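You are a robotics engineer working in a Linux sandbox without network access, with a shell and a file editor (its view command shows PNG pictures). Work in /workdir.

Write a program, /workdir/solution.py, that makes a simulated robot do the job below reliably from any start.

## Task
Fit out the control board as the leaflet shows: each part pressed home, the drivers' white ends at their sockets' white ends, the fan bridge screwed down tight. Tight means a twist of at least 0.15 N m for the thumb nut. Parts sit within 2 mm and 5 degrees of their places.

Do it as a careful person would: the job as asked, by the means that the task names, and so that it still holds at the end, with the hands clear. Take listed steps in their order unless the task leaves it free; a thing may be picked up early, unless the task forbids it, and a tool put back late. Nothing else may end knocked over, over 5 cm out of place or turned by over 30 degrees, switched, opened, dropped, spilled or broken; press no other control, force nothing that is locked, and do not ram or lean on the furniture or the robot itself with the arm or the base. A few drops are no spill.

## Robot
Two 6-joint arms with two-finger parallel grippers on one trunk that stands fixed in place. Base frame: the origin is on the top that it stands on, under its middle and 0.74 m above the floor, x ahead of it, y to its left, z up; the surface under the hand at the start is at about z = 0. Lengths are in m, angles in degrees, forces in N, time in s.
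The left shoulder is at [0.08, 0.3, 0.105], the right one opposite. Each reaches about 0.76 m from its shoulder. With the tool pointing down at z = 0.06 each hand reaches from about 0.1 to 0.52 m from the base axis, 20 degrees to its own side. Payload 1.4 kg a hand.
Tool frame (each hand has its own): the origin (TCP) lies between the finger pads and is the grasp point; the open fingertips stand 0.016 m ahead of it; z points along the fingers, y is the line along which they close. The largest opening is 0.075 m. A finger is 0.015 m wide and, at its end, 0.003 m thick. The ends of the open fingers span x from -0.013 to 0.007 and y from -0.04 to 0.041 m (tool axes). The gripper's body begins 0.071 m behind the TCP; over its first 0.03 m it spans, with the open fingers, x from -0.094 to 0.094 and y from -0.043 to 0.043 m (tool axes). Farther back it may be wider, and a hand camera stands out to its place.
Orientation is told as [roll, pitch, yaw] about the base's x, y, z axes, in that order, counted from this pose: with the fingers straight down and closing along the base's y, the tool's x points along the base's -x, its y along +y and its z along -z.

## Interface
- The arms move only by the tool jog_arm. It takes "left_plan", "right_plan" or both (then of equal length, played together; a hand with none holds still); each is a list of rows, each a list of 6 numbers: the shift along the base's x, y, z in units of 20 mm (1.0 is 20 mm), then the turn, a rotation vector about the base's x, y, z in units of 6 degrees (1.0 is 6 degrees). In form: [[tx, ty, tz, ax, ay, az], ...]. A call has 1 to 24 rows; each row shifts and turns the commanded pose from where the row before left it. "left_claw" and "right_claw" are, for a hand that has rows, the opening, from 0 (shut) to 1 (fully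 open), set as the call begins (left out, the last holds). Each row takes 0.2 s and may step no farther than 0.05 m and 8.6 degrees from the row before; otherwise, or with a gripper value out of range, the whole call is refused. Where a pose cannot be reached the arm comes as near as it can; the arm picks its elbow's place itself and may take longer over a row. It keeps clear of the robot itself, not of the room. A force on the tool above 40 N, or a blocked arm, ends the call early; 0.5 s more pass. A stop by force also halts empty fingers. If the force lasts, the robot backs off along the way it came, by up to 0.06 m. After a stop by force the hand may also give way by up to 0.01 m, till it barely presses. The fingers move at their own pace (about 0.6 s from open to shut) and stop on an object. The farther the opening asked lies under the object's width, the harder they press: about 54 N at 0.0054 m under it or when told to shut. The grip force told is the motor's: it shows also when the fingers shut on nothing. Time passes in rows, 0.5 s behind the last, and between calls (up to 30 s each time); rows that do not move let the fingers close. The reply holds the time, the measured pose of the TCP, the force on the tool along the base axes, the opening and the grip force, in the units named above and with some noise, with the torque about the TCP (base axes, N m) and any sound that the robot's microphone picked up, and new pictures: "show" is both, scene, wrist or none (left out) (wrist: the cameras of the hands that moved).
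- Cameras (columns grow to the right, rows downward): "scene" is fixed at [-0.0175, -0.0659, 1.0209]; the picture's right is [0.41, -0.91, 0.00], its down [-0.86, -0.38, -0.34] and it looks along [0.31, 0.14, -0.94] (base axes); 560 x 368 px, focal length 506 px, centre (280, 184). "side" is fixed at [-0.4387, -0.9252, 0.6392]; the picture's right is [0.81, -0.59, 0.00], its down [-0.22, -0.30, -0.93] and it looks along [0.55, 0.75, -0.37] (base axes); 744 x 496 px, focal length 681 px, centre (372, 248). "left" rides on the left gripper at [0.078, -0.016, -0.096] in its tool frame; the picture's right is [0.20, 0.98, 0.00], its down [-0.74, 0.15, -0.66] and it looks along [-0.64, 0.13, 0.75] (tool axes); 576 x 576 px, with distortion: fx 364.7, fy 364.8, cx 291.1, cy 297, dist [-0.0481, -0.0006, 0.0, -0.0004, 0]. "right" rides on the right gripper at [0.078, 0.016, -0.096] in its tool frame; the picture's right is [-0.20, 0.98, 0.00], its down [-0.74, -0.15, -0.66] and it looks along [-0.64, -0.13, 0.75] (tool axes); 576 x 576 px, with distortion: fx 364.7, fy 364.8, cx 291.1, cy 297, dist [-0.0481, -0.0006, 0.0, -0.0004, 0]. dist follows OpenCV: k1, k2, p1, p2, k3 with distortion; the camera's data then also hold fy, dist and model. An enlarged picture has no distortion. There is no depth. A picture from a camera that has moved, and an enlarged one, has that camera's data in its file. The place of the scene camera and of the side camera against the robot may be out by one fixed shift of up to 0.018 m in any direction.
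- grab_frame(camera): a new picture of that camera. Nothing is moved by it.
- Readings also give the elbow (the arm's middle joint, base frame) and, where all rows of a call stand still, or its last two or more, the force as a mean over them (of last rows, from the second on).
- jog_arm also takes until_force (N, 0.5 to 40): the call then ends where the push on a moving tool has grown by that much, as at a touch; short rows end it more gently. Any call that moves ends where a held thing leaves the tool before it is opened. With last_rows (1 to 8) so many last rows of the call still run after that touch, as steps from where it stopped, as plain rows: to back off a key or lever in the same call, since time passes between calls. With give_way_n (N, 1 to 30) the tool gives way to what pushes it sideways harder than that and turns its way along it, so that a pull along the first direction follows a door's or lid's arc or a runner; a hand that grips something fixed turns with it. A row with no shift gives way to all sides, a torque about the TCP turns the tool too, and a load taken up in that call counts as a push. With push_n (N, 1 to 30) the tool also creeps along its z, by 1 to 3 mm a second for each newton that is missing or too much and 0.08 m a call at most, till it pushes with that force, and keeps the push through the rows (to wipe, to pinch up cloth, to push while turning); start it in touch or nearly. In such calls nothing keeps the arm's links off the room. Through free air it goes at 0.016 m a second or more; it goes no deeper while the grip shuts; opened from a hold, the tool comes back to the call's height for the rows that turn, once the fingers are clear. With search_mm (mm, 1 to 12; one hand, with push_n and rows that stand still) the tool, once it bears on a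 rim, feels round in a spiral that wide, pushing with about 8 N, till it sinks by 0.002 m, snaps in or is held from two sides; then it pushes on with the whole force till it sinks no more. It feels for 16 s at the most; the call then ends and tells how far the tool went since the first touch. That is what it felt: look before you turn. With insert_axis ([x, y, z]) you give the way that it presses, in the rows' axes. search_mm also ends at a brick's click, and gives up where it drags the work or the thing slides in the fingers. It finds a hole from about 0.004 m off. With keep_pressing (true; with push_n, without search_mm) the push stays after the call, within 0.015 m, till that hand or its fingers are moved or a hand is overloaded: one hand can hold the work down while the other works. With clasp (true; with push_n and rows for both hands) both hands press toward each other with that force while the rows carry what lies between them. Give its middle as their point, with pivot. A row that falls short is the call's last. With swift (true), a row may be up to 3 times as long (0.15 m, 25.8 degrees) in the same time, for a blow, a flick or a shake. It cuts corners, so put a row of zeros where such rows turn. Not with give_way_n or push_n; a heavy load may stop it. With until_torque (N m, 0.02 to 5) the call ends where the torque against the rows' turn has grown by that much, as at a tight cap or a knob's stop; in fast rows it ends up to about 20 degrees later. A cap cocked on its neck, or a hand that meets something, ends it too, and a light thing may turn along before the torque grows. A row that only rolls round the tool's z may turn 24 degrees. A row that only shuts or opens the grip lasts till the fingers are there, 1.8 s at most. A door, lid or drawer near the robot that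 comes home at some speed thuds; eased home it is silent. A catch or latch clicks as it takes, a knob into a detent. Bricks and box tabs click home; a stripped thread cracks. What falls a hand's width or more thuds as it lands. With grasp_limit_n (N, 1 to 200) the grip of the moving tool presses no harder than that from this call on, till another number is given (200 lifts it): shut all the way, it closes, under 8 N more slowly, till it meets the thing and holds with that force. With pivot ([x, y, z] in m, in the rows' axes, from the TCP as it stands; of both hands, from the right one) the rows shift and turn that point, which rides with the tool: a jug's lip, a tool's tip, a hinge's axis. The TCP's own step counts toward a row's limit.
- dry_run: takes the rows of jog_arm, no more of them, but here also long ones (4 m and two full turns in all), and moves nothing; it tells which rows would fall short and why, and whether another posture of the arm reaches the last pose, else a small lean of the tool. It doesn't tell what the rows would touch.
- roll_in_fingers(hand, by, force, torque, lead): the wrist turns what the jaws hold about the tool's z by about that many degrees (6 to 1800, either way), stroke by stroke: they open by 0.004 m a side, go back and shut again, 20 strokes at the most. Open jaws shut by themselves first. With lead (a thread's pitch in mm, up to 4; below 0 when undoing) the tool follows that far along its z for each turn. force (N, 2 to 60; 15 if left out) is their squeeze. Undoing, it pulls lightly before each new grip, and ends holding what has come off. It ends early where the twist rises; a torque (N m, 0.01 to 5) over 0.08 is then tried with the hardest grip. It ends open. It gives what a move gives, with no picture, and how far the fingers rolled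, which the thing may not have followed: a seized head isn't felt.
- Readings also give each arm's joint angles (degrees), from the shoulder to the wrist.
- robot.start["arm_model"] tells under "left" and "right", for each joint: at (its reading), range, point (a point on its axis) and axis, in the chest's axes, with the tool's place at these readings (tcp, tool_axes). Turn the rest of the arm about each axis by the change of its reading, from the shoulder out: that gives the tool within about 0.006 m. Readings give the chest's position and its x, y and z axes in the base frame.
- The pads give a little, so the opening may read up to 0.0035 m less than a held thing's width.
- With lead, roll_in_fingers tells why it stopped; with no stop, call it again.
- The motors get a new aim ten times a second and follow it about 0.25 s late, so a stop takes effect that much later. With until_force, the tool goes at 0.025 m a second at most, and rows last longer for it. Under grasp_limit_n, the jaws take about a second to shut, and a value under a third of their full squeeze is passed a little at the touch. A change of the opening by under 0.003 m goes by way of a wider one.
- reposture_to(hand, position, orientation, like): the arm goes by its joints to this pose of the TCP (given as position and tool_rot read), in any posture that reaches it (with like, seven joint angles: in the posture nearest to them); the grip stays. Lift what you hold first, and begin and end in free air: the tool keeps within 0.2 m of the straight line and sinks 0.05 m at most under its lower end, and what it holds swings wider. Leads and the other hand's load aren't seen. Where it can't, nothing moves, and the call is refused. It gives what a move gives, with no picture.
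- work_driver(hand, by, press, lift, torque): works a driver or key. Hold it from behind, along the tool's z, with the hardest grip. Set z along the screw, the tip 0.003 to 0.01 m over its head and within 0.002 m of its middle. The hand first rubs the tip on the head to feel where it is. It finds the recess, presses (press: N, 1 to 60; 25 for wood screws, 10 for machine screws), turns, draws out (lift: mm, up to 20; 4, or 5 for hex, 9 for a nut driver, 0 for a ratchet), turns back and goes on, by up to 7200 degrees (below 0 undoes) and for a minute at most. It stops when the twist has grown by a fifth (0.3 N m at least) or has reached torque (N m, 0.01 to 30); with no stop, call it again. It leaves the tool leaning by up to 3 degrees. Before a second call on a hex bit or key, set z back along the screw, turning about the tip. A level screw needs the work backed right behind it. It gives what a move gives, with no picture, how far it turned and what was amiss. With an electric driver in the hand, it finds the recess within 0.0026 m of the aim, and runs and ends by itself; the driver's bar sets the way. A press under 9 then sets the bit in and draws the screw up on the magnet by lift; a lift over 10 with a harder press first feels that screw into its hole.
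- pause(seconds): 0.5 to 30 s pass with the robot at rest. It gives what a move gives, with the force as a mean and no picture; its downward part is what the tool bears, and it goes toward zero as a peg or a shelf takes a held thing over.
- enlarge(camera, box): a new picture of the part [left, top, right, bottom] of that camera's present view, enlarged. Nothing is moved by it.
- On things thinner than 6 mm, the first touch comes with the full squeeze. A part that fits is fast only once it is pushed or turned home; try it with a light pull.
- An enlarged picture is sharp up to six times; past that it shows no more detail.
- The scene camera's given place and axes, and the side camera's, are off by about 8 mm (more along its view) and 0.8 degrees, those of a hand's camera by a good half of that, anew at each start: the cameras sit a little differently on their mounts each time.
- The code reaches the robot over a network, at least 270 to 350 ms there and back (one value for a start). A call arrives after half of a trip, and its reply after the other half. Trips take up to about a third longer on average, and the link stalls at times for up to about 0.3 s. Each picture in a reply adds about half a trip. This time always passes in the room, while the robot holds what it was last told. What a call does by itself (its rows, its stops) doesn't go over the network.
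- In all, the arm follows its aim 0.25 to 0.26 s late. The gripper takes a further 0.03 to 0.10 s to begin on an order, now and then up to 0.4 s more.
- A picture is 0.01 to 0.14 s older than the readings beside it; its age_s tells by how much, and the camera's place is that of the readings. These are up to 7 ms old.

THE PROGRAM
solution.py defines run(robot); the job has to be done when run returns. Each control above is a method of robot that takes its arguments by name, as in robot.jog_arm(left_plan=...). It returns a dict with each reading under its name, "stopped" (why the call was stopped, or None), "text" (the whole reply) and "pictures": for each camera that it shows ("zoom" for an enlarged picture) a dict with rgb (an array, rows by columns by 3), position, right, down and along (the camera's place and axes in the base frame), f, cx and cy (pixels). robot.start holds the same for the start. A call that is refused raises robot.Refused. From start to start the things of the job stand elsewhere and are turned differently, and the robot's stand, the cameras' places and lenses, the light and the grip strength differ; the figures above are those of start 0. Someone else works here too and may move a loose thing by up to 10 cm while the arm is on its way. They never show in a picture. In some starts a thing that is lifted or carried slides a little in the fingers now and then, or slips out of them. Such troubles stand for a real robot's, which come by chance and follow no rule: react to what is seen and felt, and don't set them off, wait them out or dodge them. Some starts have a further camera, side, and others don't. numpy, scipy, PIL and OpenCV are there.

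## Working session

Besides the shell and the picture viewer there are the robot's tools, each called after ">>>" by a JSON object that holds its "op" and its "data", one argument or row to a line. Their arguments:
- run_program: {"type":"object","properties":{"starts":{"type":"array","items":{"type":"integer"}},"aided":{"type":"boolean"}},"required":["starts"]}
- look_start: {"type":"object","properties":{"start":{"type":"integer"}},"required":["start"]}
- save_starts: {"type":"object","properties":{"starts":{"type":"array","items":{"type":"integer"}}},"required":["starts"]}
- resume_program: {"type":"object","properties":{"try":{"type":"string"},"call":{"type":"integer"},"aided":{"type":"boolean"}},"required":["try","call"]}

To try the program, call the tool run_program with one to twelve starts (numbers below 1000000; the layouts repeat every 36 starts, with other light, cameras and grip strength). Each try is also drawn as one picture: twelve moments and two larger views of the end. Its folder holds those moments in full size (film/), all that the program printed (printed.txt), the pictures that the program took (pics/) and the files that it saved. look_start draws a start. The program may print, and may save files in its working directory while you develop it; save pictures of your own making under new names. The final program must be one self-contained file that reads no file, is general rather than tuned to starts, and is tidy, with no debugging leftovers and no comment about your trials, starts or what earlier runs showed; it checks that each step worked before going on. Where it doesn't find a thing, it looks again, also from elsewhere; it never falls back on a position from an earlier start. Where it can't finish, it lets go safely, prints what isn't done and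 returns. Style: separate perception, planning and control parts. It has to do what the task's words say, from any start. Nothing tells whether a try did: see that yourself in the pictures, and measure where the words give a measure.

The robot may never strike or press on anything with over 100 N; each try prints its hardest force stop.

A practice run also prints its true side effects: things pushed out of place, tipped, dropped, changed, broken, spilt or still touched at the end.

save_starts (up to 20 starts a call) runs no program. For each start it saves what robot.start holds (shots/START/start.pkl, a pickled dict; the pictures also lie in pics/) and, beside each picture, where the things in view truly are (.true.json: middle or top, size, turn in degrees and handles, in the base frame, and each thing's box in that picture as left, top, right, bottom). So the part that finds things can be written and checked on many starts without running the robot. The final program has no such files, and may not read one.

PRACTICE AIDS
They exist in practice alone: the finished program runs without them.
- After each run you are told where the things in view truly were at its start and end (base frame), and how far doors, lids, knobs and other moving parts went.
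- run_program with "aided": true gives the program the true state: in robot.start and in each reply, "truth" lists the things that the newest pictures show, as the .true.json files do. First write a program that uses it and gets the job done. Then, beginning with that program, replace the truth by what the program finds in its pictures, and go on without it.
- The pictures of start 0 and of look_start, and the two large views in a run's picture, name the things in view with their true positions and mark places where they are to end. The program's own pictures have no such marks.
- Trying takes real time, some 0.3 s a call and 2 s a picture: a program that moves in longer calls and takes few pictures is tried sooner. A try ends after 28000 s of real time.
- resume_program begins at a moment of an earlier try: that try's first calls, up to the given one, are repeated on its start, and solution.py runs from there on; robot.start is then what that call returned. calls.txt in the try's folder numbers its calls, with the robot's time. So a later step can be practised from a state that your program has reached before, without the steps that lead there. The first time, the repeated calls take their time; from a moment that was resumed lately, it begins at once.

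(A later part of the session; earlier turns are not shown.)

```bash
cd /workdir && cat src/70_eyes.py src/55_grasps.py
```

```text
# ======================================================================================
# Looking: taking the hands' cameras to where they see what is needed
# ======================================================================================

class Eyes:
    """Keeps the knowledge of the arms and of the bench up to date."""

    def __init__(self, trunk):
        self.trunk, self.bench = trunk, trunk.bench
        self.calibration = Calibration([arm.model for arm in trunk.arms])

    # The arms and the board

    def calibrate(self):
        for arm in self.trunk.arms:
            view = arm.view()
            view.camera = arm.model.mount
            fit = fit_gripper(view, round(arm.gap))
            if fit.support > 0.3:
                self.calibration.add_mount(arm.model, fit)
        for arm in self.trunk.arms:
            seen, tried = 0, []
            while seen < 9 and len(tried) < 18:
                with suppress(Setback):
                    seen += self.sight_board(arm, seen, tried)
            if seen < 5:
                raise Setback("the board was not found")

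    def sight_board(self, arm, seen, tried):
        """Looks at the board from where that teaches most; tells whether it was seen."""
        calibration, model = self.calibration, arm.model
        tried.append(arm.q + 360)
        ahead = pose((350, 70 * (0, 0, 1, -1)[len(tried) % 4], BOARD_HEIGHT))
        expected = ahead if calibration.board is None else calibration.board
        distances = (340,) if seen == 0 else (260, 340) if seen < 3 else (190, 260, 340)
        tools, sights = arm.reach.viewpoints(expected[:3, 3], distances, self.trunk.boxes(arm), 40 if seen < 3 else 20)
        options = [(q, sight) for q, sight in zip(model.rough_joints(tools), sights) if np.abs(q - tried).max(1).min() > 15]

        def worth(option):
            q, sight = option
            far = np.abs(q - arm.q).max()
            if seen == 0:
                return -200 * sight[2] - 0.2 * far
            return np.linalg.slogdet(calibration.doubt(model, q))[1] - (far / (25 * seen + 10)) ** 2

        if not options:
            return False
        tried[-1] = max(options[::len(options) // 250 + 1], key=worth)[0]
        self.trunk.travel(arm, tried[-1])
        doubt = 99 if calibration.board is None else 2.5 * np.sqrt(np.trace(calibration.doubt(model, arm.q)[:3, :3]))
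        view = arm.view(expected[:3, 3], 115 + 1.5 * doubt)
        guesses = [expected] * (calibration.board is not None) + board_by_colour(view, expected[:3, 3])
        fit = find_board(view, guesses, doubt, arm.blockers())
        if fit:
            calibration.add_board(model, arm.q, arm.play, view.camera, fit)
            self.bench.fixtures[BOARD] = calibration.board
        return fit is not None

    # The whole bench

    def survey(self, near=None, kinds=(*SMALL_KINDS, BRIDGE)):
        """Looks over the bench, round a point first if one is given, till no part of these kinds is missing."""
        visited = []
        for sweep in range(3):
            interest = np.float32(WORK_AREA)
            if near is not None:
                interest *= 0.03 + np.exp(-0.5 * np.sum((CELLS - near[:2]) ** 2, axis=2) / 80 ** 2)
            charts = []
            for _ in range(14):
                with suppress(Setback):
                    arm = self.look_from_afar(interest, visited)
                    charts.append(Chart(arm.view(), self.robot_blockers(arm)))
                    interest[grown(charts[-1].shown, -14)] = 0
                    self.find_large_things(charts)
                    self.find_small_parts(arm, charts[-1], thorough=near is not None or sweep > 0)
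                    self.bench.terrain.take(charts, self.bench.outlines())
                unseen = np.sum((interest > 0) & ~self.bench.terrain.paper) / WORK_AREA.sum()
                if not any(map(self.bench.missing, kinds)) and (near is not None or sweep or unseen < 0.1):
                    return
                if unseen < 0.015:
                    break

    def robot_blockers(self, arm):
        boxes = [box for each in self.trunk.arms for box in each.reach.limb_boxes(each.q, 32)[:1]] + self.trunk.body[:2]
        return arm.blockers() + box_blockers(boxes)

    def look_from_afar(self, interest, visited):
        """Takes a camera to where it sees most of what is of interest, not from where it has been."""
        busy = [arm for arm in self.trunk.arms if not self.trunk.is_parked(arm)][-1:] or self.trunk.arms[:1]
        dense = cv2.GaussianBlur(interest[::5, ::5], (0, 0), 6, borderType=cv2.BORDER_CONSTANT)
        dense *= np.where(CELLS[::5, ::5, 1] * busy[0].reach.side > -30, 1.0, 0.2) * (interest[::5, ::5] > 0)
        target = np.r_[CELLS[::5, ::5][np.unravel_index(dense.argmax(), dense.shape)], 0]
        wanted = interest[::10, ::10] > 0
        points, weights = at_level(0)[::10, ::10][wanted], interest[::10, ::10][wanted]
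        interest[grown(hull_of(target[None]), 20)] = 0
        arm = self.trunk.nearest(target)[0]
        tools, _ = arm.reach.viewpoints(np.minimum(target, (470, 999, 0)), (220, 250, 285, 320), self.trunk.boxes(arm), 14)
        if not len(tools):
            raise Setback("no place to look from")
        tools = tools[::len(tools) // 300 + 1]
        lens = {**arm.lens, "f": 0.93 * arm.lens["f"]}
        view = View(lens, arm.model.mount)
        clear, worth = clear_pixels(view, [(gripper_shape(FULL_OPENING), np.eye(4))]), []
        clear = cv2.erode(np.uint8(clear), np.ones((5, 5)), borderValue=0) > 0
        joints = arm.model.rough_joints(tools)
        for tool, q in zip(tools, joints):
            view.camera = tool @ arm.model.mount
            again = sum(np.linalg.norm(view.camera[:3, 3] - eye) < 60 for eye in visited)
            worth.append((weights @ in_sight(view, clear, points) + 1e-3) / (1 + again) / (1 + np.abs(q - arm.q).max() / 400))
        visited.append((tools[np.argmax(worth)] @ arm.model.mount)[:3, 3])
        self.trunk.travel(arm, joints[np.argmax(worth)], FULL_OPENING)
        return arm

    def find_large_things(self, charts):
        for shape, material in ((PAD, "pink"), (STAND, "metal")):
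            if shape not in self.bench.fixtures and (fit := find_flat(charts, shape, material)):
                self.bench.fixtures[shape] = pose((*fit.pose[:2, 3], 0), rot(EZ * heading_of(fit.pose)))
        if self.bench.missing(BRIDGE) and (fit := find_flat(charts, BRIDGE.shape, BRIDGE.colour)):
            self.bench.add(Part(BRIDGE, fit.pose, np.linalg.inv(fit.information)))

    def find_small_parts(self, arm, chart, thorough):
        """Takes an enlarged picture of each spot in a chart that may be a missing part."""
        bench, tried = self.bench, []
        for kind in SMALL_KINDS:
            alike = [BOARD] if kind is PLUG and not thorough else [s for s in BOARD.solids if s.material in ("green", "brass")]
            while bench.missing(kind):
                known = [part.corners for part in bench.parts] + [apply(bench.board, each.corners) for each in alike]
                seeds = [seed for seed in chart.seeds(kind, known) if all(np.linalg.norm(seed - other) > 7 for other in tried)]
                if not seeds:
                    break
                tried.append(seeds[0])
                view = arm.view(seeds[0], 36)
                middle = sample(view.rgb, view.pixels(seeds[0] + np.mgrid[-9:10, -9:10, :1].T[0]))
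                kinds = [k for k in SMALL_KINDS if k is kind or kind.colour and k.colour and likeness(middle, k.colour).mean() > 0.08]
                sightings = identify([(view, arm.blockers() + bench.blockers(seeds[0]))], kinds, seeds[0])
                sightings = [each for each in sightings if all(np.linalg.norm(each.part.middle - p.middle) > 9 for p in bench.parts)]
                if sightings and sightings[0].support > 0.55 and sightings[0].evidence > 38:
                    bench.ground(sightings[0].part)
                    bench.add(sightings[0].part)

    # One part

    def close_views(self, part):
        """Enlarged views (view, blockers) of a part from near by, each from another side."""
        centre, size = part.middle, part.kind.shape.reach
        for arm in self.trunk.nearest(centre):
            boxes = self.trunk.boxes(arm, [part]) + [box_between(pose(centre * (1, 1, 0)), (-size, -size, 0), (size, size, centre[2] + 20))]
            tools, sights = arm.reach.viewpoints(centre, (170, 200, 235, 280) if size < 40 else (220, 260, 300), boxes, 12)
            joints = arm.model.rough_joints(tools)
            cost = (np.degrees(np.arccos(-sights[:, 2])) / 12 - 2.7) ** 2 + np.linalg.norm(tools[:, :3, 3] - centre, axis=1) / 70
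            for _ in range(min(len(tools), 4)):
                k = np.argmin(cost + np.abs(joints - arm.q).max(1) / 40)
                cost = cost + 12 * np.maximum(sights @ sights[k] - 0.55, 0)
                with suppress(Setback):
                    self.trunk.travel(arm, joints[k], FULL_OPENING)
                    yield arm.view(centre, size + 16), arm.blockers() + self.bench.blockers(centre, [part])

    def inspect(self, part):
        """Makes sure of a loose part's pose; if it is gone, it is forgotten and looked for."""
        views, best = [], None
        for sight in itertools.islice(self.close_views(part), 4):
            views.append(sight)
            if len(part.kind.rests) > 1:
                sightings = identify(views, [part.kind], part.middle, guess=part)
            else:
                start = track(sight[0], part.kind, part.pose, belief(5, 5), sight[1], 14).pose
                sightings = [fit_in_views(views[::-1], part.kind, start)]
            best = sightings[0] if sightings[0].support > 0.5 else None
            if best is None:
                views = []
                if sightings[0].support < 0.25:
                    break
                continue
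            shift, turn = np.linalg.norm(offset_from(part.kind, best.part.pose, part.pose).reshape(2, 3), axis=1)
            if lead_of(sightings) > 30 and (len(views) > 1 or shift < 8 and turn < 10):
                break
        if best is None:
            self.lose(part, part.middle)
            raise Setback(f"the {part.kind.name} is not where it was")
        part.pose, part.covariance = best.part.pose, best.part.covariance
        self.bench.ground(part)
        self.bench.terrain.take([], [part.corners])

    def lose(self, part, near):
        self.bench.parts.remove(part)
        self.bench.last_seen[part.kind] = near

    def refit(self, arm, part):
        """Brings a part's pose up to date from where the arm stands; tells whether it was seen."""
        view = arm.view(part.middle, part.kind.shape.reach + 12)
        prior = np.linalg.inv(loosened(part.covariance, 1.2, 0.7))
        fit = track(view, part.kind, part.pose, prior, arm.blockers() + self.bench.blockers(part.middle, [part]))
        if fit.support > 0.5:
            part.pose, part.covariance = fit.pose, np.linalg.inv(fit.information)
        return fit.support > 0.5

    def measure_load(self, arm, view=None):
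        """Finds how the load sits in the fingers; tells whether it was seen."""
        kind, fresh = arm.load.kind, view is None
        view = copy(arm.view(apply(arm.carried, kind.shape.centre), kind.shape.reach + 8) if fresh else view)
        view.camera, hand = arm.model.mount, [(gripper_shape(round(arm.gap)), np.eye(4))]
        loose = belief((1.5, 2, 1.2), (1.5, 4, 3))
        fit = track(view, kind, arm.held, loose, hand, 6)
        if not fresh and np.all(np.abs(difference(fit.pose, arm.held)) < (0.8, 0.5, 0.8, 1.5, 2.5, 1.5)):
            fit = fit_shape(view, kind.shape, fit.pose, belief((0.5, 0.2, 0.5), (0.5, 1.5, 0.5)), 1.0, hand, expected=arm.held)
        if fit.support > 0.4:
            arm.held = fit.pose
        return fit.support > 0.4

    def register(self, arm, point, radius):
        """Trims the arm's pose by a view of the board round a point, and measures any load in it; gives the view."""
        view = arm.view(point, radius)
        if arm.load and not self.measure_load(arm, view):
            raise Setback(f"the {arm.load.kind.name} can't be made out in the fingers")
        blockers = arm.blockers() + self.bench.blockers(point, [arm.load, BOARD])
        fit = fit_shape(view, BOARD, self.bench.board, belief(1.5, 0.3), 3.0, blockers)
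        if fit.support < 0.6:
            fit = max(fit, fit_shape(view, BOARD, self.bench.board, belief(3, 0.5), 7.0, blockers), key=lambda each: each.evidence)
        if fit.support < 0.45:
            raise Setback("the board can't be made out")
        arm.trim = self.bench.board @ inv(fit.pose) @ arm.trim
        view.camera = arm.tool @ arm.model.mount
        return view

    def check_seat(self, arm, part, seat):
        """Sees how a part sits in its place: its offset (shift, turn), or None if it isn't there."""
        kind = part.kind
        view = self.register(arm, seat[:3, 3], kind.shape.reach + 25)
        blockers = arm.blockers() + self.bench.blockers(seat[:3, 3], [part])
        fit = find_in_seat(view, kind, seat, blockers)
        if fit.support < 0.5:
            return None
        part.pose, part.covariance = fit.pose, np.linalg.inv(fit.information)
        return offset_from(kind, fit.pose, seat)


# ======================================================================================
# Planning: grasps, and setting a part down to grasp it anew
# ======================================================================================

SPARE_OPENING, RELEASE_OPENING = 11.0, 5.0
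SET_DOWN_COST = 8.0
STROKE_STEP = 6


@dataclass
class Grasps:
    """Tool poses in a part's frame; those of one `family` differ by a shift only."""
    poses: np.ndarray
    widths: np.ndarray
    costs: np.ndarray
    family: np.ndarray


@lru_cache(maxsize=None)
def grasps_of(kind):
    rows, flips = [], (0,) if 180 in kind.turns else (0, 180)
    for family, ((heading, width, length, bottom, top), flip, lean) in enumerate(itertools.product(kind.holds, flips, kind.leans)):
        places = np.array(list(itertools.product(np.arange(-12, 7, 2.0), np.arange(0, 19, min(1.5, (top - bottom) / 6)))))
        closing = rot(EZ * (heading + flip)) @ EX
        approach = rot(closing * lean) @ -EZ
        R = np.column_stack([np.cross(closing, approach), closing, approach])
        grid = np.array(list(itertools.product(np.linspace(-0.47, 0.47, 15) * length, np.linspace(-0.47, 0.47, 15) * (top - bottom))))
        face = (np.outer(grid[:, 0], np.cross(EZ, closing)) + np.outer(grid[:, 1], EZ)) @ R
        x, z = face[:, 0] + places[:, :1], face[:, 2] + places[:, 1:]
        back, front = (np.interp(-z, -FINGER[:, 0], FINGER[:, k]) for k in (1, 2))
        on_pad = (z < 15.5) & (z > -6) & (x > back + 0.5) & (x < front - 0.5)
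        share = on_pad.mean(1) + 1e-6
        askew = np.abs(on_pad @ grid[:, 0]) / (share * len(grid))
        costs = (45 / (share * length * (top - bottom))) ** 2 + (askew / 4) ** 2 + 2.0 * (1 - share) ** 2
        costs += (min(abs(lean), 60) / 60) ** 2 + ((places[:, 1] - 9) / 14) ** 2
        for k in np.flatnonzero(costs < costs.min() + 2.8):
            origin = EZ * (top + bottom) / 2 - R @ (places[k, 0], 0, places[k, 1])
            rows.append((pose(origin, R), width, costs[k], family))
    return Grasps(*(np.array(column) for column in zip(*rows)))


def grasp_costs(reach, grasps, where, boxes, spare, lift, among=True):
    """The cost of each grasp (or of those among them) on a part that has this pose and is to be lifted so high."""
    costs = np.full(len(grasps.poses), np.inf)
    wanted = among & np.isfinite(floor_costs(grasps, where))
    for width in np.unique(grasps.widths[wanted]):
        rows = np.flatnonzero(wanted & (grasps.widths == width))
        costs[rows] = reach.costs(where @ grasps.poses[rows], reach.hand(width + spare, width), boxes, lift)
    return costs


def floor_costs(grasps, where):
    """The part of each grasp's cost that comes from the table alone, roughly."""
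    corners = np.array([(-6.3, 15.5, 0), (6.2, 15, 0), (-94, -52, 3), (-94, -90, 4), (86, -89, 3), (104, -110, 4)])
    up = (where @ grasps.poses)[:, 2]
    gaps = (up[:, [0, 2]] @ corners[:, :2].T + up[:, 3:] - corners[:, 2]).min(1)
    return np.where(gaps > 0.2, 2 * np.maximum(1 - gaps / 6, 0) ** 2, np.inf)


def resting_pose(kind, spot, up, heading):
    R = rot(EZ * heading) @ rot_between(up, EZ)
    middle = R @ kind.shape.centre
    return pose((spot[0] - middle[0], spot[1] - middle[1], -(kind.shape.corners @ R[2]).min()), R)


@dataclass
class Move:
    """One arm takes a part from the source and leaves it at the target; `cost` counts later moves too."""
    cost: float
    arm: int
    grasp: np.ndarray
    width: float
    spare: float
    source: np.ndarray
    target: np.ndarray
    final: bool


class MovePlanner:
    """Finds the next move of a part toward its place; `boxes` holds the obstacles for each arm."""

    def __init__(self, reaches, kind, boxes, spots, spare):
        self.reaches, self.kind, self.boxes, self.spots, self.spare = reaches, kind, boxes, spots, spare
        self.grasps = grasps_of(kind)

    def best_turns(self, where, cost_of):
        """For each arm and grasp, the least cost over the part's like poses, and the pose that has it."""
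        poses = like_poses(self.kind, where)
        costs = np.array([[cost_of(reach, boxes, each) for reach, boxes in zip(self.reaches, self.boxes)] for each in poses])
        return costs.min(0), poses[costs.argmin(0)]

    def taking(self, where):
        return self.best_turns(where, lambda reach, boxes, each: grasp_costs(reach, self.grasps, each, boxes, self.spare, 12))

    def seating(self, seat):
        def cost_of(reach, boxes, goal):
            home = grasp_costs(reach, self.grasps, goal, boxes, RELEASE_OPENING, self.kind.pins + 4)
            partly = grasp_costs(reach, self.grasps, shifted(goal, EZ * (self.kind.pins - 4)), boxes, RELEASE_OPENING, 8, np.isinf(home))
            return np.minimum(home, partly + 4)
        return self.best_turns(seat, cost_of)

    def cheapest(self, table, sources, target, final):
        arm, grasp = np.unravel_index(table.argmin(), table.shape)
        return Move(float(table[arm, grasp]) + SET_DOWN_COST * (not final), arm, self.grasps.poses[grasp], self.grasps.widths[grasp],
                    self.spare, sources[arm, grasp], target[arm, grasp] if final else target, final)

    def through(self, values, sources, rests):
        """The cheapest way to each resting pose, given what each arm's grasps have cost so far."""
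        moves = []
        for up in rests:
            poses = np.array([resting_pose(self.kind, spot, up, heading) for spot in self.spots for heading in range(0, 360, 20)])
            costs = np.full((len(poses),) + values.shape, np.inf, np.float32)
            for arm, (reach, boxes) in enumerate(zip(self.reaches, self.boxes)):
                total = values[arm] + self.grasps.costs + floor_costs(self.grasps, poses[0])
                order = np.argsort(total)[:np.isfinite(total).sum()]
                chosen = order[np.unique(self.grasps.family[order], return_index=True)[1]]
                for width in np.unique(self.grasps.widths[chosen]):
                    rows = chosen[self.grasps.widths[chosen] == width]
                    tools = (poses[:, None] @ self.grasps.poses[rows]).reshape(-1, 4, 4)
                    found = reach.costs(tools, reach.hand(width + SPARE_OPENING)[::-3], boxes, 25, comfort=16, table=False)
                    costs[:, arm, rows] = found.reshape(len(poses), -1) + total[rows]
            moves += [self.cheapest(table, sources, where, False) for where, table in zip(poses, costs)]
        return moves

    def aside(self, where):
        """The cheapest move that sets the part down elsewhere, or None."""
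        moves = self.through(*self.taking(where), self.kind.rests) if self.spots else []
        return min((move for move in moves if move.cost < np.inf), key=lambda move: move.cost - 3 * move.target[2, 2], default=None)

    def toward(self, where, seat):
        """The first move of the cheapest plan of up to three moves, or None."""
        taking, sources = self.taking(where)
        seating, goals = self.seating(seat)
        best = self.cheapest(taking + self.grasps.costs + seating, sources, goals, True)
        if best.cost > 1.5 * SET_DOWN_COST and self.spots:
            firsts, lasts = self.through(taking, sources, self.kind.rests), self.through(seating, goals, self.kind.rests)
            onward = [last.cost - SET_DOWN_COST for last in lasts]
            best = min([best] + [replace(first, cost=first.cost + rest) for first, rest in zip(firsts, onward)], key=lambda move: move.cost)
            for first in sorted(firsts, key=lambda move: move.cost)[:30:3]:
                if best.cost > max(first.cost + 1.5 * SET_DOWN_COST, 3.5 * SET_DOWN_COST):
                    seconds = self.through(*self.taking(first.target), self.kind.rests[:1])
                    rest = min(second.cost + rest for second, rest in zip(seconds, onward))
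                    best = min(best, replace(first, cost=first.cost + rest), key=lambda move: move.cost)
        return best if best.cost < np.inf else None


def plan_stroke(reach, seat, boxes):
    """The longest clockwise run of tool poses round a nut that stands on its stud, and its worth."""
    runs = []
    for lean in range(-18, 19, 6):
        grasp = pose(EZ * 16, rot(EY * lean) @ DOWN) @ pose(EZ * -7)
        ring = np.array([seat @ pose(rotation=rot(-EZ * turn)) @ grasp for turn in range(0, 720, STROKE_STEP)])
        blocked = reach.costs(ring, reach.hand(NUT.holds[0][1] + SPARE_OPENING), boxes, NUT.pins) > 1.2
        runs += [(len(run) * STROKE_STEP - 4 * abs(lean), run[1:]) for run in np.split(ring, np.flatnonzero(blocked))]
    return max(runs, key=lambda run: run[0])


def free_spots(boxes, terrain, near, radius, count=4):
    """Places on the table with most room round them, some way apart, where a part of this radius can lie."""
    grid = np.array(list(itertools.product(range(130, 460, 15), range(-330, 331, 15), [2.0])))
    room = np.minimum(box_gaps(grid[:, None], np.zeros(1), boxes, radius + 90).min(1), terrain.gaps(grid))
    worth = np.where(room > radius + 16, room - 0.1 * np.linalg.norm(grid - near, axis=1), -np.inf)
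    spots = []
    while len(spots) < count and worth.max() > -np.inf:
        spots.append(grid[worth.argmax()])
        worth[np.linalg.norm(grid - spots[-1], axis=1) < 85] = -np.inf
    return spots
```

```bash
cd /workdir && cat src/20_models.py src/45_parts.py
```

```text
# ======================================================================================
# Models of the things
# ======================================================================================
# A part's frame has its origin in the plane on which it sits when home, z up, -y to the front.
# The board's frame has its origin on the printed face, x to the right and y to the back.

MATERIALS = {  # colour, rank of brightness
    "ground": ((100, 103, 110), 2), "black": ((45, 45, 47), 1), "slot": ((12, 12, 12), -1),
    "white": ((225, 225, 218), 4), "metal": ((185, 187, 190), 3), "brass": ((170, 130, 45), 2),
    "blue": ((30, 75, 175), 2), "gold": ((200, 135, 30), 2), "sky": ((40, 125, 205), 2),
    "red": ((210, 35, 35), 2), "yellow": ((230, 170, 25), 3), "green": ((60, 150, 75), 3),
    "orange": ((230, 110, 30), 3), "pcb": ((25, 105, 55), 2), "tan": ((200, 150, 90), 3),
    "pink": ((232, 150, 165), 3),
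}
MATERIAL_INDEX = {name: i for i, name in enumerate(MATERIALS)}
HUES = unit(np.array([colour for colour, _ in MATERIALS.values()], float))
SHADE_RANK = np.array([rank for _, rank in MATERIALS.values()])

BOARD_HEIGHT = 15.6
DRIVER_X, PLUG_X, FUSE_X, RELAY_X, POST_X = (-45, -15, 15, 45), (-68, -36), (-3, 30), 66, (-76, 76)
BACK_ROW, FRONT_ROW = 30, -28
POST_TOP, STUD_TOP, PLATE = 31, 43, 4


def blade(middle, width, length, bevel=1.0):
    half = width / 2
    side = [(half, 0), (half, bevel - length), (half - 0.8 * bevel, -length)]
    return [(middle + u, v) for u, v in side] + [(middle - u, v) for u, v in side[::-1]]


def lettering(lines, level, width):
    """Strokes of print along polylines."""
    strokes = []
    for line in lines:
        for a, b in zip(np.array(line[:-1]), np.array(line[1:])):
            aside = unit(b - a)[::-1] * [width / 2, -width / 2]
            strokes.append(marking([a - aside, b - aside, b + aside, a + aside], 2, level, 1, "black", fine=True))
    return strokes


def driver_solids(colour):
    solids = [block(0, 0, 15.2, 20.4, 0, 2.45, "black"), block(0, 0, 15.2, 20.4, 2.45, 4.05, colour),
              block(0, -8.05, 15.2, 4.3, 4.05, 9, "white", radius=0.3), block(0, 2.3, 14, 14.6, 4.05, 7, colour)]
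    solids += [block((k - 2.5) * 2.55, 2.3, 1.25, 14.6, 7, 17, colour, fine=0 < k < 5) for k in range(6)]
    return solids + [block(x, (k - 3.5) * 2.54, 0.75, 0.75, -6, 0, "brass", fine=0 < k < 7)
                     for x in (-6.35, 6.35) for k in range(8)]


def plug_solids():
    solids = [block(0, 0, 17.1, 11.9, 0, 15, "green", radius=0.5)]
    solids += [Solid(blade(x, width, 7.9), 1, -3.45, 3.45, "green") for x, width in ((-3.66, 6.5), (4.38, 4.5))]
    for x in (-3.8, 3.8):
        solids += [marking(rectangle(x, 1, 4.55, 5.1), 2, 15, 1, "black"),
                   Solid(circle(x, 9.05, 4.3), 1, -5.95, -6.45, "metal"),
                   marking(rectangle(x, 9.05, 4.1, 0.8), 1, -6.45, -1, "black", fine=True)]
    return solids


def relay_solids():
    two = np.array([(-4.55, 2.4), (-4.1, 3.0), (-3.3, 3.0), (-2.85, 2.3), (-4.6, 0.25), (-2.45, 0.25)])
    nought = circle(-1.0, -2.65, 2.0, 8, 22.5) * [0.92, 1.5] + [-0.1, 1.32]
    text = [two + [0, 1.05], two + [0, -4.3], np.r_[nought, nought[:1]],
            [(-0.4, 1.05), (-0.4, 4.3), (-2.0, 1.95), (0.35, 1.95)], [(2.1, 4.35), (3.35, 1.1), (4.6, 4.35)],
            [(2.1, -4.3), (3.35, -1.0), (4.6, -4.3)], [(2.6, -3.2), (4.1, -3.2)]]
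    return ([block(0, 0, 22.6, 15.2, 0, 25.1, "yellow", radius=0.9)] + lettering(text, 25.2, 0.6)
            + [Solid(blade(0, 6.4, 9, 1.2), 0, x - 0.4, x + 0.4, "metal") for x in (-8, 2.4, 7.4)])


def fuse_solids(colour):
    solids = [block(0, 0, 18.55, 4.2, 0, 10.3, colour, radius=0.4), block(0, 0, 19.1, 4.9, 10.3, 12.4, colour, radius=0.4)]
    return solids + [Solid(blade(x, 5.3, 6.5), 1, -0.35, 0.35, "metal") for x in (-4.65, 4.65)]


def nut_solids():
    return [Solid(circle(0, 0, 11.6, 24), 2, 0, 10.4, "metal"), Solid(circle(0, 0, 22.9, 32), 2, 10.4, 21.2, "metal"),
            marking(circle(0, 0, 21.1, 32), 2, 22, 1, "white"), marking(circle(0, 0, 5.9), 2, 22.03, 1, "black")]


def bridge_solids():
    solids = [block(0, 0, 172, 44.2, 0, PLATE + 0.2, "orange", radius=0.5)]
    for side in (-1, 1):
        x = 24 * side
        solids += [marking(circle(76 * side, 0, 6.6), 2, PLATE + 0.2, 1, "black"), block(x, 0, 39.7, 39.7, PLATE, 14, "black"),
                   marking(circle(x, 0, 17.1, 24), 2, 14, 1, "white")]
        solids += [marking(circle(x + a, b, 4.5, 12), 2, 14.3, 1, "metal", fine=True) for a in (-16, 16) for b in (-16, 16)]
    return solids


def board_solids():
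    def socket(x, y, width, depth, height, material, holes, inside="slot"):
        return [block(x, y, width, depth, 0, height, material)] + [
            marking(rectangle(x + at, y, *size), 2, height, 1, inside, fine=True) for at, *size in holes]

    solids = [block(0, 3, 180, 114.6, -1.6, 0, "pcb"), block(0, 3, 196, 124, -BOARD_HEIGHT, 6 - BOARD_HEIGHT, "pcb", radius=2)]
    for x in DRIVER_X:
        solids += socket(x, BACK_ROW, 18.9, 24, 8.5, "black", [(-6.35, 3.1, 20.85), (6.35, 3.1, 20.85)])
        solids += [block(x, BACK_ROW - 13.27, 18.9, 2.55, 0, 8.45, "white"), Solid(circle(x, 54, 6.35), 2, 0, 7.5, "metal", radius=0.4)]
    for x in PLUG_X:
        solids += socket(x, FRONT_ROW, 18.9, 12.9, 10, "green", [(-3.66, 8.6, 9.1), (4.44, 6.6, 9.1)], "pcb")
    for x in FUSE_X:
        solids += socket(x, FRONT_ROW, 21.3, 7.3, 10, "black", [(-4.65, 7.7, 3.3), (4.65, 7.7, 3.3)])
    solids += socket(RELAY_X, FRONT_ROW, 24.1, 16.9, 11, "black", [(x, 3.3, 8.9) for x in (-8, 2.4, 7.4)])
    for x in POST_X:
        solids += [Solid(circle(x, BACK_ROW, 10, 6, 30), 2, 0, POST_TOP, "brass"),
                   Solid(circle(x, BACK_ROW, 5.05), 2, POST_TOP, STUD_TOP - 1.1, "metal"),
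                   marking(circle(x, BACK_ROW, 3.1), 2, STUD_TOP, 1, "white"), marking(circle(np.sign(x) * 94.1, 3, 6), 2, -8, 1, "metal")]
        solids += [marking(circle(np.sign(x) * 85, y, 5), 2, 1.6, 1, "metal") for y in (-49, 55)]
    for first, count in ((-80, 11), (32, 9)):
        for k, y in itertools.product(range(count), (0, -9)):
            solids += [block(first + 6 * k, y, 3.4, 1.7, 0, 0.63, "metal", fine=True),
                       marking(rectangle(first + 6 * k, y, 2.14, 1.7), 2, 0.63, 1, "tan" if y and k % 2 == 0 else "black", fine=True)]
    return solids + [block(0, -3, 14, 14, 0, 1.3, "black"), block(0, -3, 17, 12.2, 0, 0.6, "metal"),
                     block(0, -3, 12.2, 17, 0, 0.6, "metal"), block(18.1, -3, 10.3, 4, 0, 2.9, "metal", radius=1)]


def stand_solids():
    solids = [block(0, 0, 140, 96, 0, 5, "metal", radius=1)]
    for x, y, width, depth, top in ((-46, 24, 27, 16.5, 16), (0, 24, 24.3, 10.3, 13.5), (46, 24, 24.3, 10.3, 13.5),
                                    (-26, -24, 23, 16.5, 15), (26, -24, 23, 16.5, 15)):
        solids += [block(x, y, width, depth, 5, top, "metal"), marking(rectangle(x, y, width - 8, depth - 8), 2, top, 1, "black")]
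    return solids


@dataclass(eq=False)
class Kind:
    """A sort of part.

    Each of its `holds` is a pair of faces for the fingers: the heading of the line across them, their
    distance apart, their length, and their lower and upper edges. `pins` is how far the part goes into
    its place, `turns` are the turns about z that leave it the same, `rests` the axes that may point
    up when it is set down, and `leans` the angles from straight above at which it may be gripped.
    """
    name: str
    shape: Shape
    colour: str
    holds: tuple
    pins: float
    turns: tuple = (0,)
    rests: tuple = (EZ, EX, -EX, EY, -EY)
    leans: range = range(-180, 180, 5)


BLUE_DRIVER, GOLD_DRIVER = (Kind(f"{colour} driver", Shape(driver_solids(colour)), colour,
                                 ((0, 15.2, 19, 0, 14), (90, 20.4, 15, 0, 9)), 6) for colour in ("blue", "gold"))
BLUE_FUSE, RED_FUSE = (Kind(f"{name} fuse", Shape(fuse_solids(colour)), colour, ((0, 19.1, 4.6, 0, 12.4), (90, 4.9, 18, 0, 12.4)),
                            6.5, (0, 180), (EY, -EY)) for name, colour in (("blue", "sky"), ("red", "red")))
RELAY = Kind("relay", Shape(relay_solids()), "yellow", ((0, 22.6, 14, 0, 25), (90, 15.2, 21, 0, 25)), 9)
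PLUG = Kind("plug", Shape(plug_solids()), "green", ((0, 17.1, 11.5, 0, 15), (90, 12.4, 16, 0, 15)), 7.9)
BRIDGE = Kind("fan bridge", Shape(bridge_solids()), "orange", ((90, 44.2, 30, 0, 6),), STUD_TOP - POST_TOP,
              (0, 180), (EZ,), range(-30, 31, 5))
NUT = Kind("thumb nut", Shape(nut_solids(), 0.72), None, ((90, 22.8, 4, 10.5, 21.5),), STUD_TOP - POST_TOP - PLATE,
           tuple(range(0, 360, 15)), (EZ,), range(-24, 25, 8))
SMALL_KINDS = (BLUE_DRIVER, GOLD_DRIVER, RELAY, PLUG, BLUE_FUSE, RED_FUSE, NUT)
BOARD, STAND, PAD = Shape(board_solids()), Shape(stand_solids()), Shape([block(0, 0, 124, 96, 0, 5, "pink", radius=1)])

# The leaflet's steps in their order: what goes where on the board.
STEPS = (
    [(f"driver {name}", kind, (x, BACK_ROW, 8.5)) for name, kind, x in
     zip(("X", "Y", "Z", "FEED"), 3 * [BLUE_DRIVER] + [GOLD_DRIVER], DRIVER_X)],
    [("15 A fuse", BLUE_FUSE, (FUSE_X[0], FRONT_ROW, 10)), ("10 A fuse", RED_FUSE, (FUSE_X[1], FRONT_ROW, 10))],
    [("relay", RELAY, (RELAY_X, FRONT_ROW, 11))] + [(f"{name} plug", PLUG, (x, FRONT_ROW, 10)) for name, x in zip(("BED", "HEAD"), PLUG_X)],
    [("fan bridge", BRIDGE, (0, BACK_ROW, POST_TOP))],
    [(f"{name} nut", NUT, (x, BACK_ROW, POST_TOP + PLATE)) for name, x in zip(("left", "right"), POST_X)],
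)

# Sections of a finger in the tool's frame: z, back and front x, inner and outer y beyond half the opening.
FINGER = np.array([(16, -6.1, 4.5, 0, 1.8), (14.5, -6.3, 6.2, 0, 2.65), (3.15, -16.9, 5.7, 0.1, 5.06),
                   (-10.7, -28.8, 5.8, 0.75, 7.44), (-27, -44.1, 7.4, 1.8, 12.2), (-47, -76, 7.3, 3.0, 20.5),
                   (-52, -94, 7.3, 3.2, 21.8), (-69, -94, 7.3, 3.2, 21.8)])
FULL_OPENING = 75.0


@lru_cache(maxsize=None)
def gripper_shape(opening):
    solids = [block(-44, 0, 100, 90, -90, -69, "black")]
    for side in (-1, 1):
        sections = [[(x, side * (opening / 2 + y)) for x, y in ((back, inner), (front, inner), (front, outer), (back, outer))]
                    for _, back, front, inner, outer in FINGER]
        solids += [Solid(sections[i], 2, FINGER[i, 0], FINGER[i + 1, 0], "black", ending=sections[i + 1]) for i in range(len(FINGER) - 1)]
    return Shape(solids)


# ======================================================================================
# Perception: the parts and what else lies about
# ======================================================================================

@dataclass(eq=False)
class Part:
    """A part as last seen; `covariance` tells how sure its pose is."""
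    kind: Kind
    pose: np.ndarray
    covariance: np.ndarray
    home: bool = False
    setbacks: int = 0

    @property
    def middle(self):
        return apply(self.pose, self.kind.shape.centre)

    @property
    def corners(self):
        return apply(self.pose, self.kind.shape.corners)


@dataclass
class Sighting:
    """A part fitted to pictures, the evidence for it, and the least share of its edges that they show."""
    part: Part
    evidence: float
    support: float


def like_poses(kind, where):
    return np.array([where @ pose(rotation=rot(EZ * turn)) for turn in kind.turns])


def offset_from(kind, where, wanted):
    """How a part's pose differs from a wanted one, whichever way round it may be: shift and turn."""
    return min((difference(where, each) for each in like_poses(kind, wanted)), key=lambda step: np.linalg.norm(step[3:]))


def loosened(covariance, shift, turn):
    return covariance + np.linalg.inv(belief(shift, turn))


def rotations_of(kind):
    ups = kind.rests if len(kind.rests) == 1 else (EZ, -EZ, EX, -EX, EY, -EY)
    span = kind.turns[1] if len(kind.turns) > 1 else 360
    step = min(15, 260 / kind.shape.reach)
    return [rot(EZ * heading) @ rot_between(up, EZ) for up in ups
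            for heading in np.arange(0, span if up[2] else 360, step)]


def fit_in_views(views, kind, start, reach=2.5):
    """Fits a part in several views (view, blockers) in turn."""
    where, covariance, evidence, support = start, np.linalg.inv(belief(8, 8)), 0.0, []
    for view, blockers in views:
        fit = fit_shape(view, kind.shape, where, np.linalg.inv(covariance), reach * max(1, kind.shape.reach / 35), blockers)
        where, covariance = fit.pose, loosened(np.linalg.inv(fit.information), 0.8, 0.5)
        evidence += fit.evidence + COLOUR_WEIGHT * colour_evidence(view, kind, where, blockers)
        support.append(fit.support)
    return Sighting(Part(kind, where, covariance), evidence, min(support))


def identify(views, kinds, centre, radius=12.0, guess=None):
    """The parts of these kinds that may lie round a point, the likeliest first."""
    found = [fit_in_views(views, guess.kind, guess.pose)] if guess else []
    for kind, first in itertools.product(kinds, range(len(views))[-2:]):
        ordered = views[first:] + views[:first]
        view, blockers = ordered[0]
        starts = search_shape(view, kind.shape, kind.colour, centre, rotations_of(kind), radius, blockers, keep=6)
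        found += [fit_in_views(ordered, kind, start) for start in starts]
    if found:
        best = max(found, key=lambda sighting: sighting.evidence).part
        turned = [rot(axis * turn) for axis in np.eye(3) for turn in (180, -18, 18)] if len(best.kind.rests) > 1 else []
        middle = pose(best.kind.shape.centre)
        found += [fit_in_views(views, best.kind, best.pose @ middle @ pose(rotation=turn) @ inv(middle)) for turn in turned]
    return sorted(found, key=lambda sighting: -sighting.evidence)


def lead_of(sightings):
    """By how much evidence the first sighting beats the best that is turned otherwise."""
    best = sightings[0]
    rivals = [other.evidence for other in sightings
              if np.linalg.norm(offset_from(best.part.kind, other.part.pose, best.part.pose)[3:]) > 30]
    return best.evidence - max(rivals, default=0.0)


def track(view, kind, expected, prior, blockers, radius=9.0):
    """Fits a part that is about where it is expected, and searches round there if it fits badly."""
    fit = fit_shape(view, kind.shape, expected, prior, 3.0, blockers)
    if fit.support < 0.65:
        rotations = [rot(turn) @ expected[:3, :3] for turn in (np.zeros(3), *(10 * np.eye(3)), *(-10 * np.eye(3)))]
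        for start in search_shape(view, kind.shape, kind.colour, apply(expected, kind.shape.centre), rotations, radius, blockers):
            other = fit_shape(view, kind.shape, start, prior / 6, 2.5, blockers, expected=expected)
            fit = other if other.evidence > fit.evidence + 10 else fit
    return fit


def find_in_seat(view, kind, seat, blockers):
    """Fits a part that stands in its place, home or not; if it fits badly, it may be cocked."""
    starts = [shifted(seat, EZ * share * kind.pins) for share in (0, 0.4, 0.8)]
    fits = [fit_shape(view, kind.shape, start, belief((0.5, 0.5, 3), 3), 2.5, blockers) for start in starts]
    if max(fit.support for fit in fits) < 0.7:
        for start, axis in itertools.product(starts[1:], (EX, -EX, EY, -EY)):
            cocked = start @ pose(-EZ * kind.pins, rot(axis * min(14, 180 / kind.shape.reach))) @ pose(EZ * kind.pins)
            fits.append(fit_shape(view, kind.shape, cocked, belief((1, 1, 2), 6), 2.5, blockers))
    return max(fits, key=lambda fit: fit.evidence)
```

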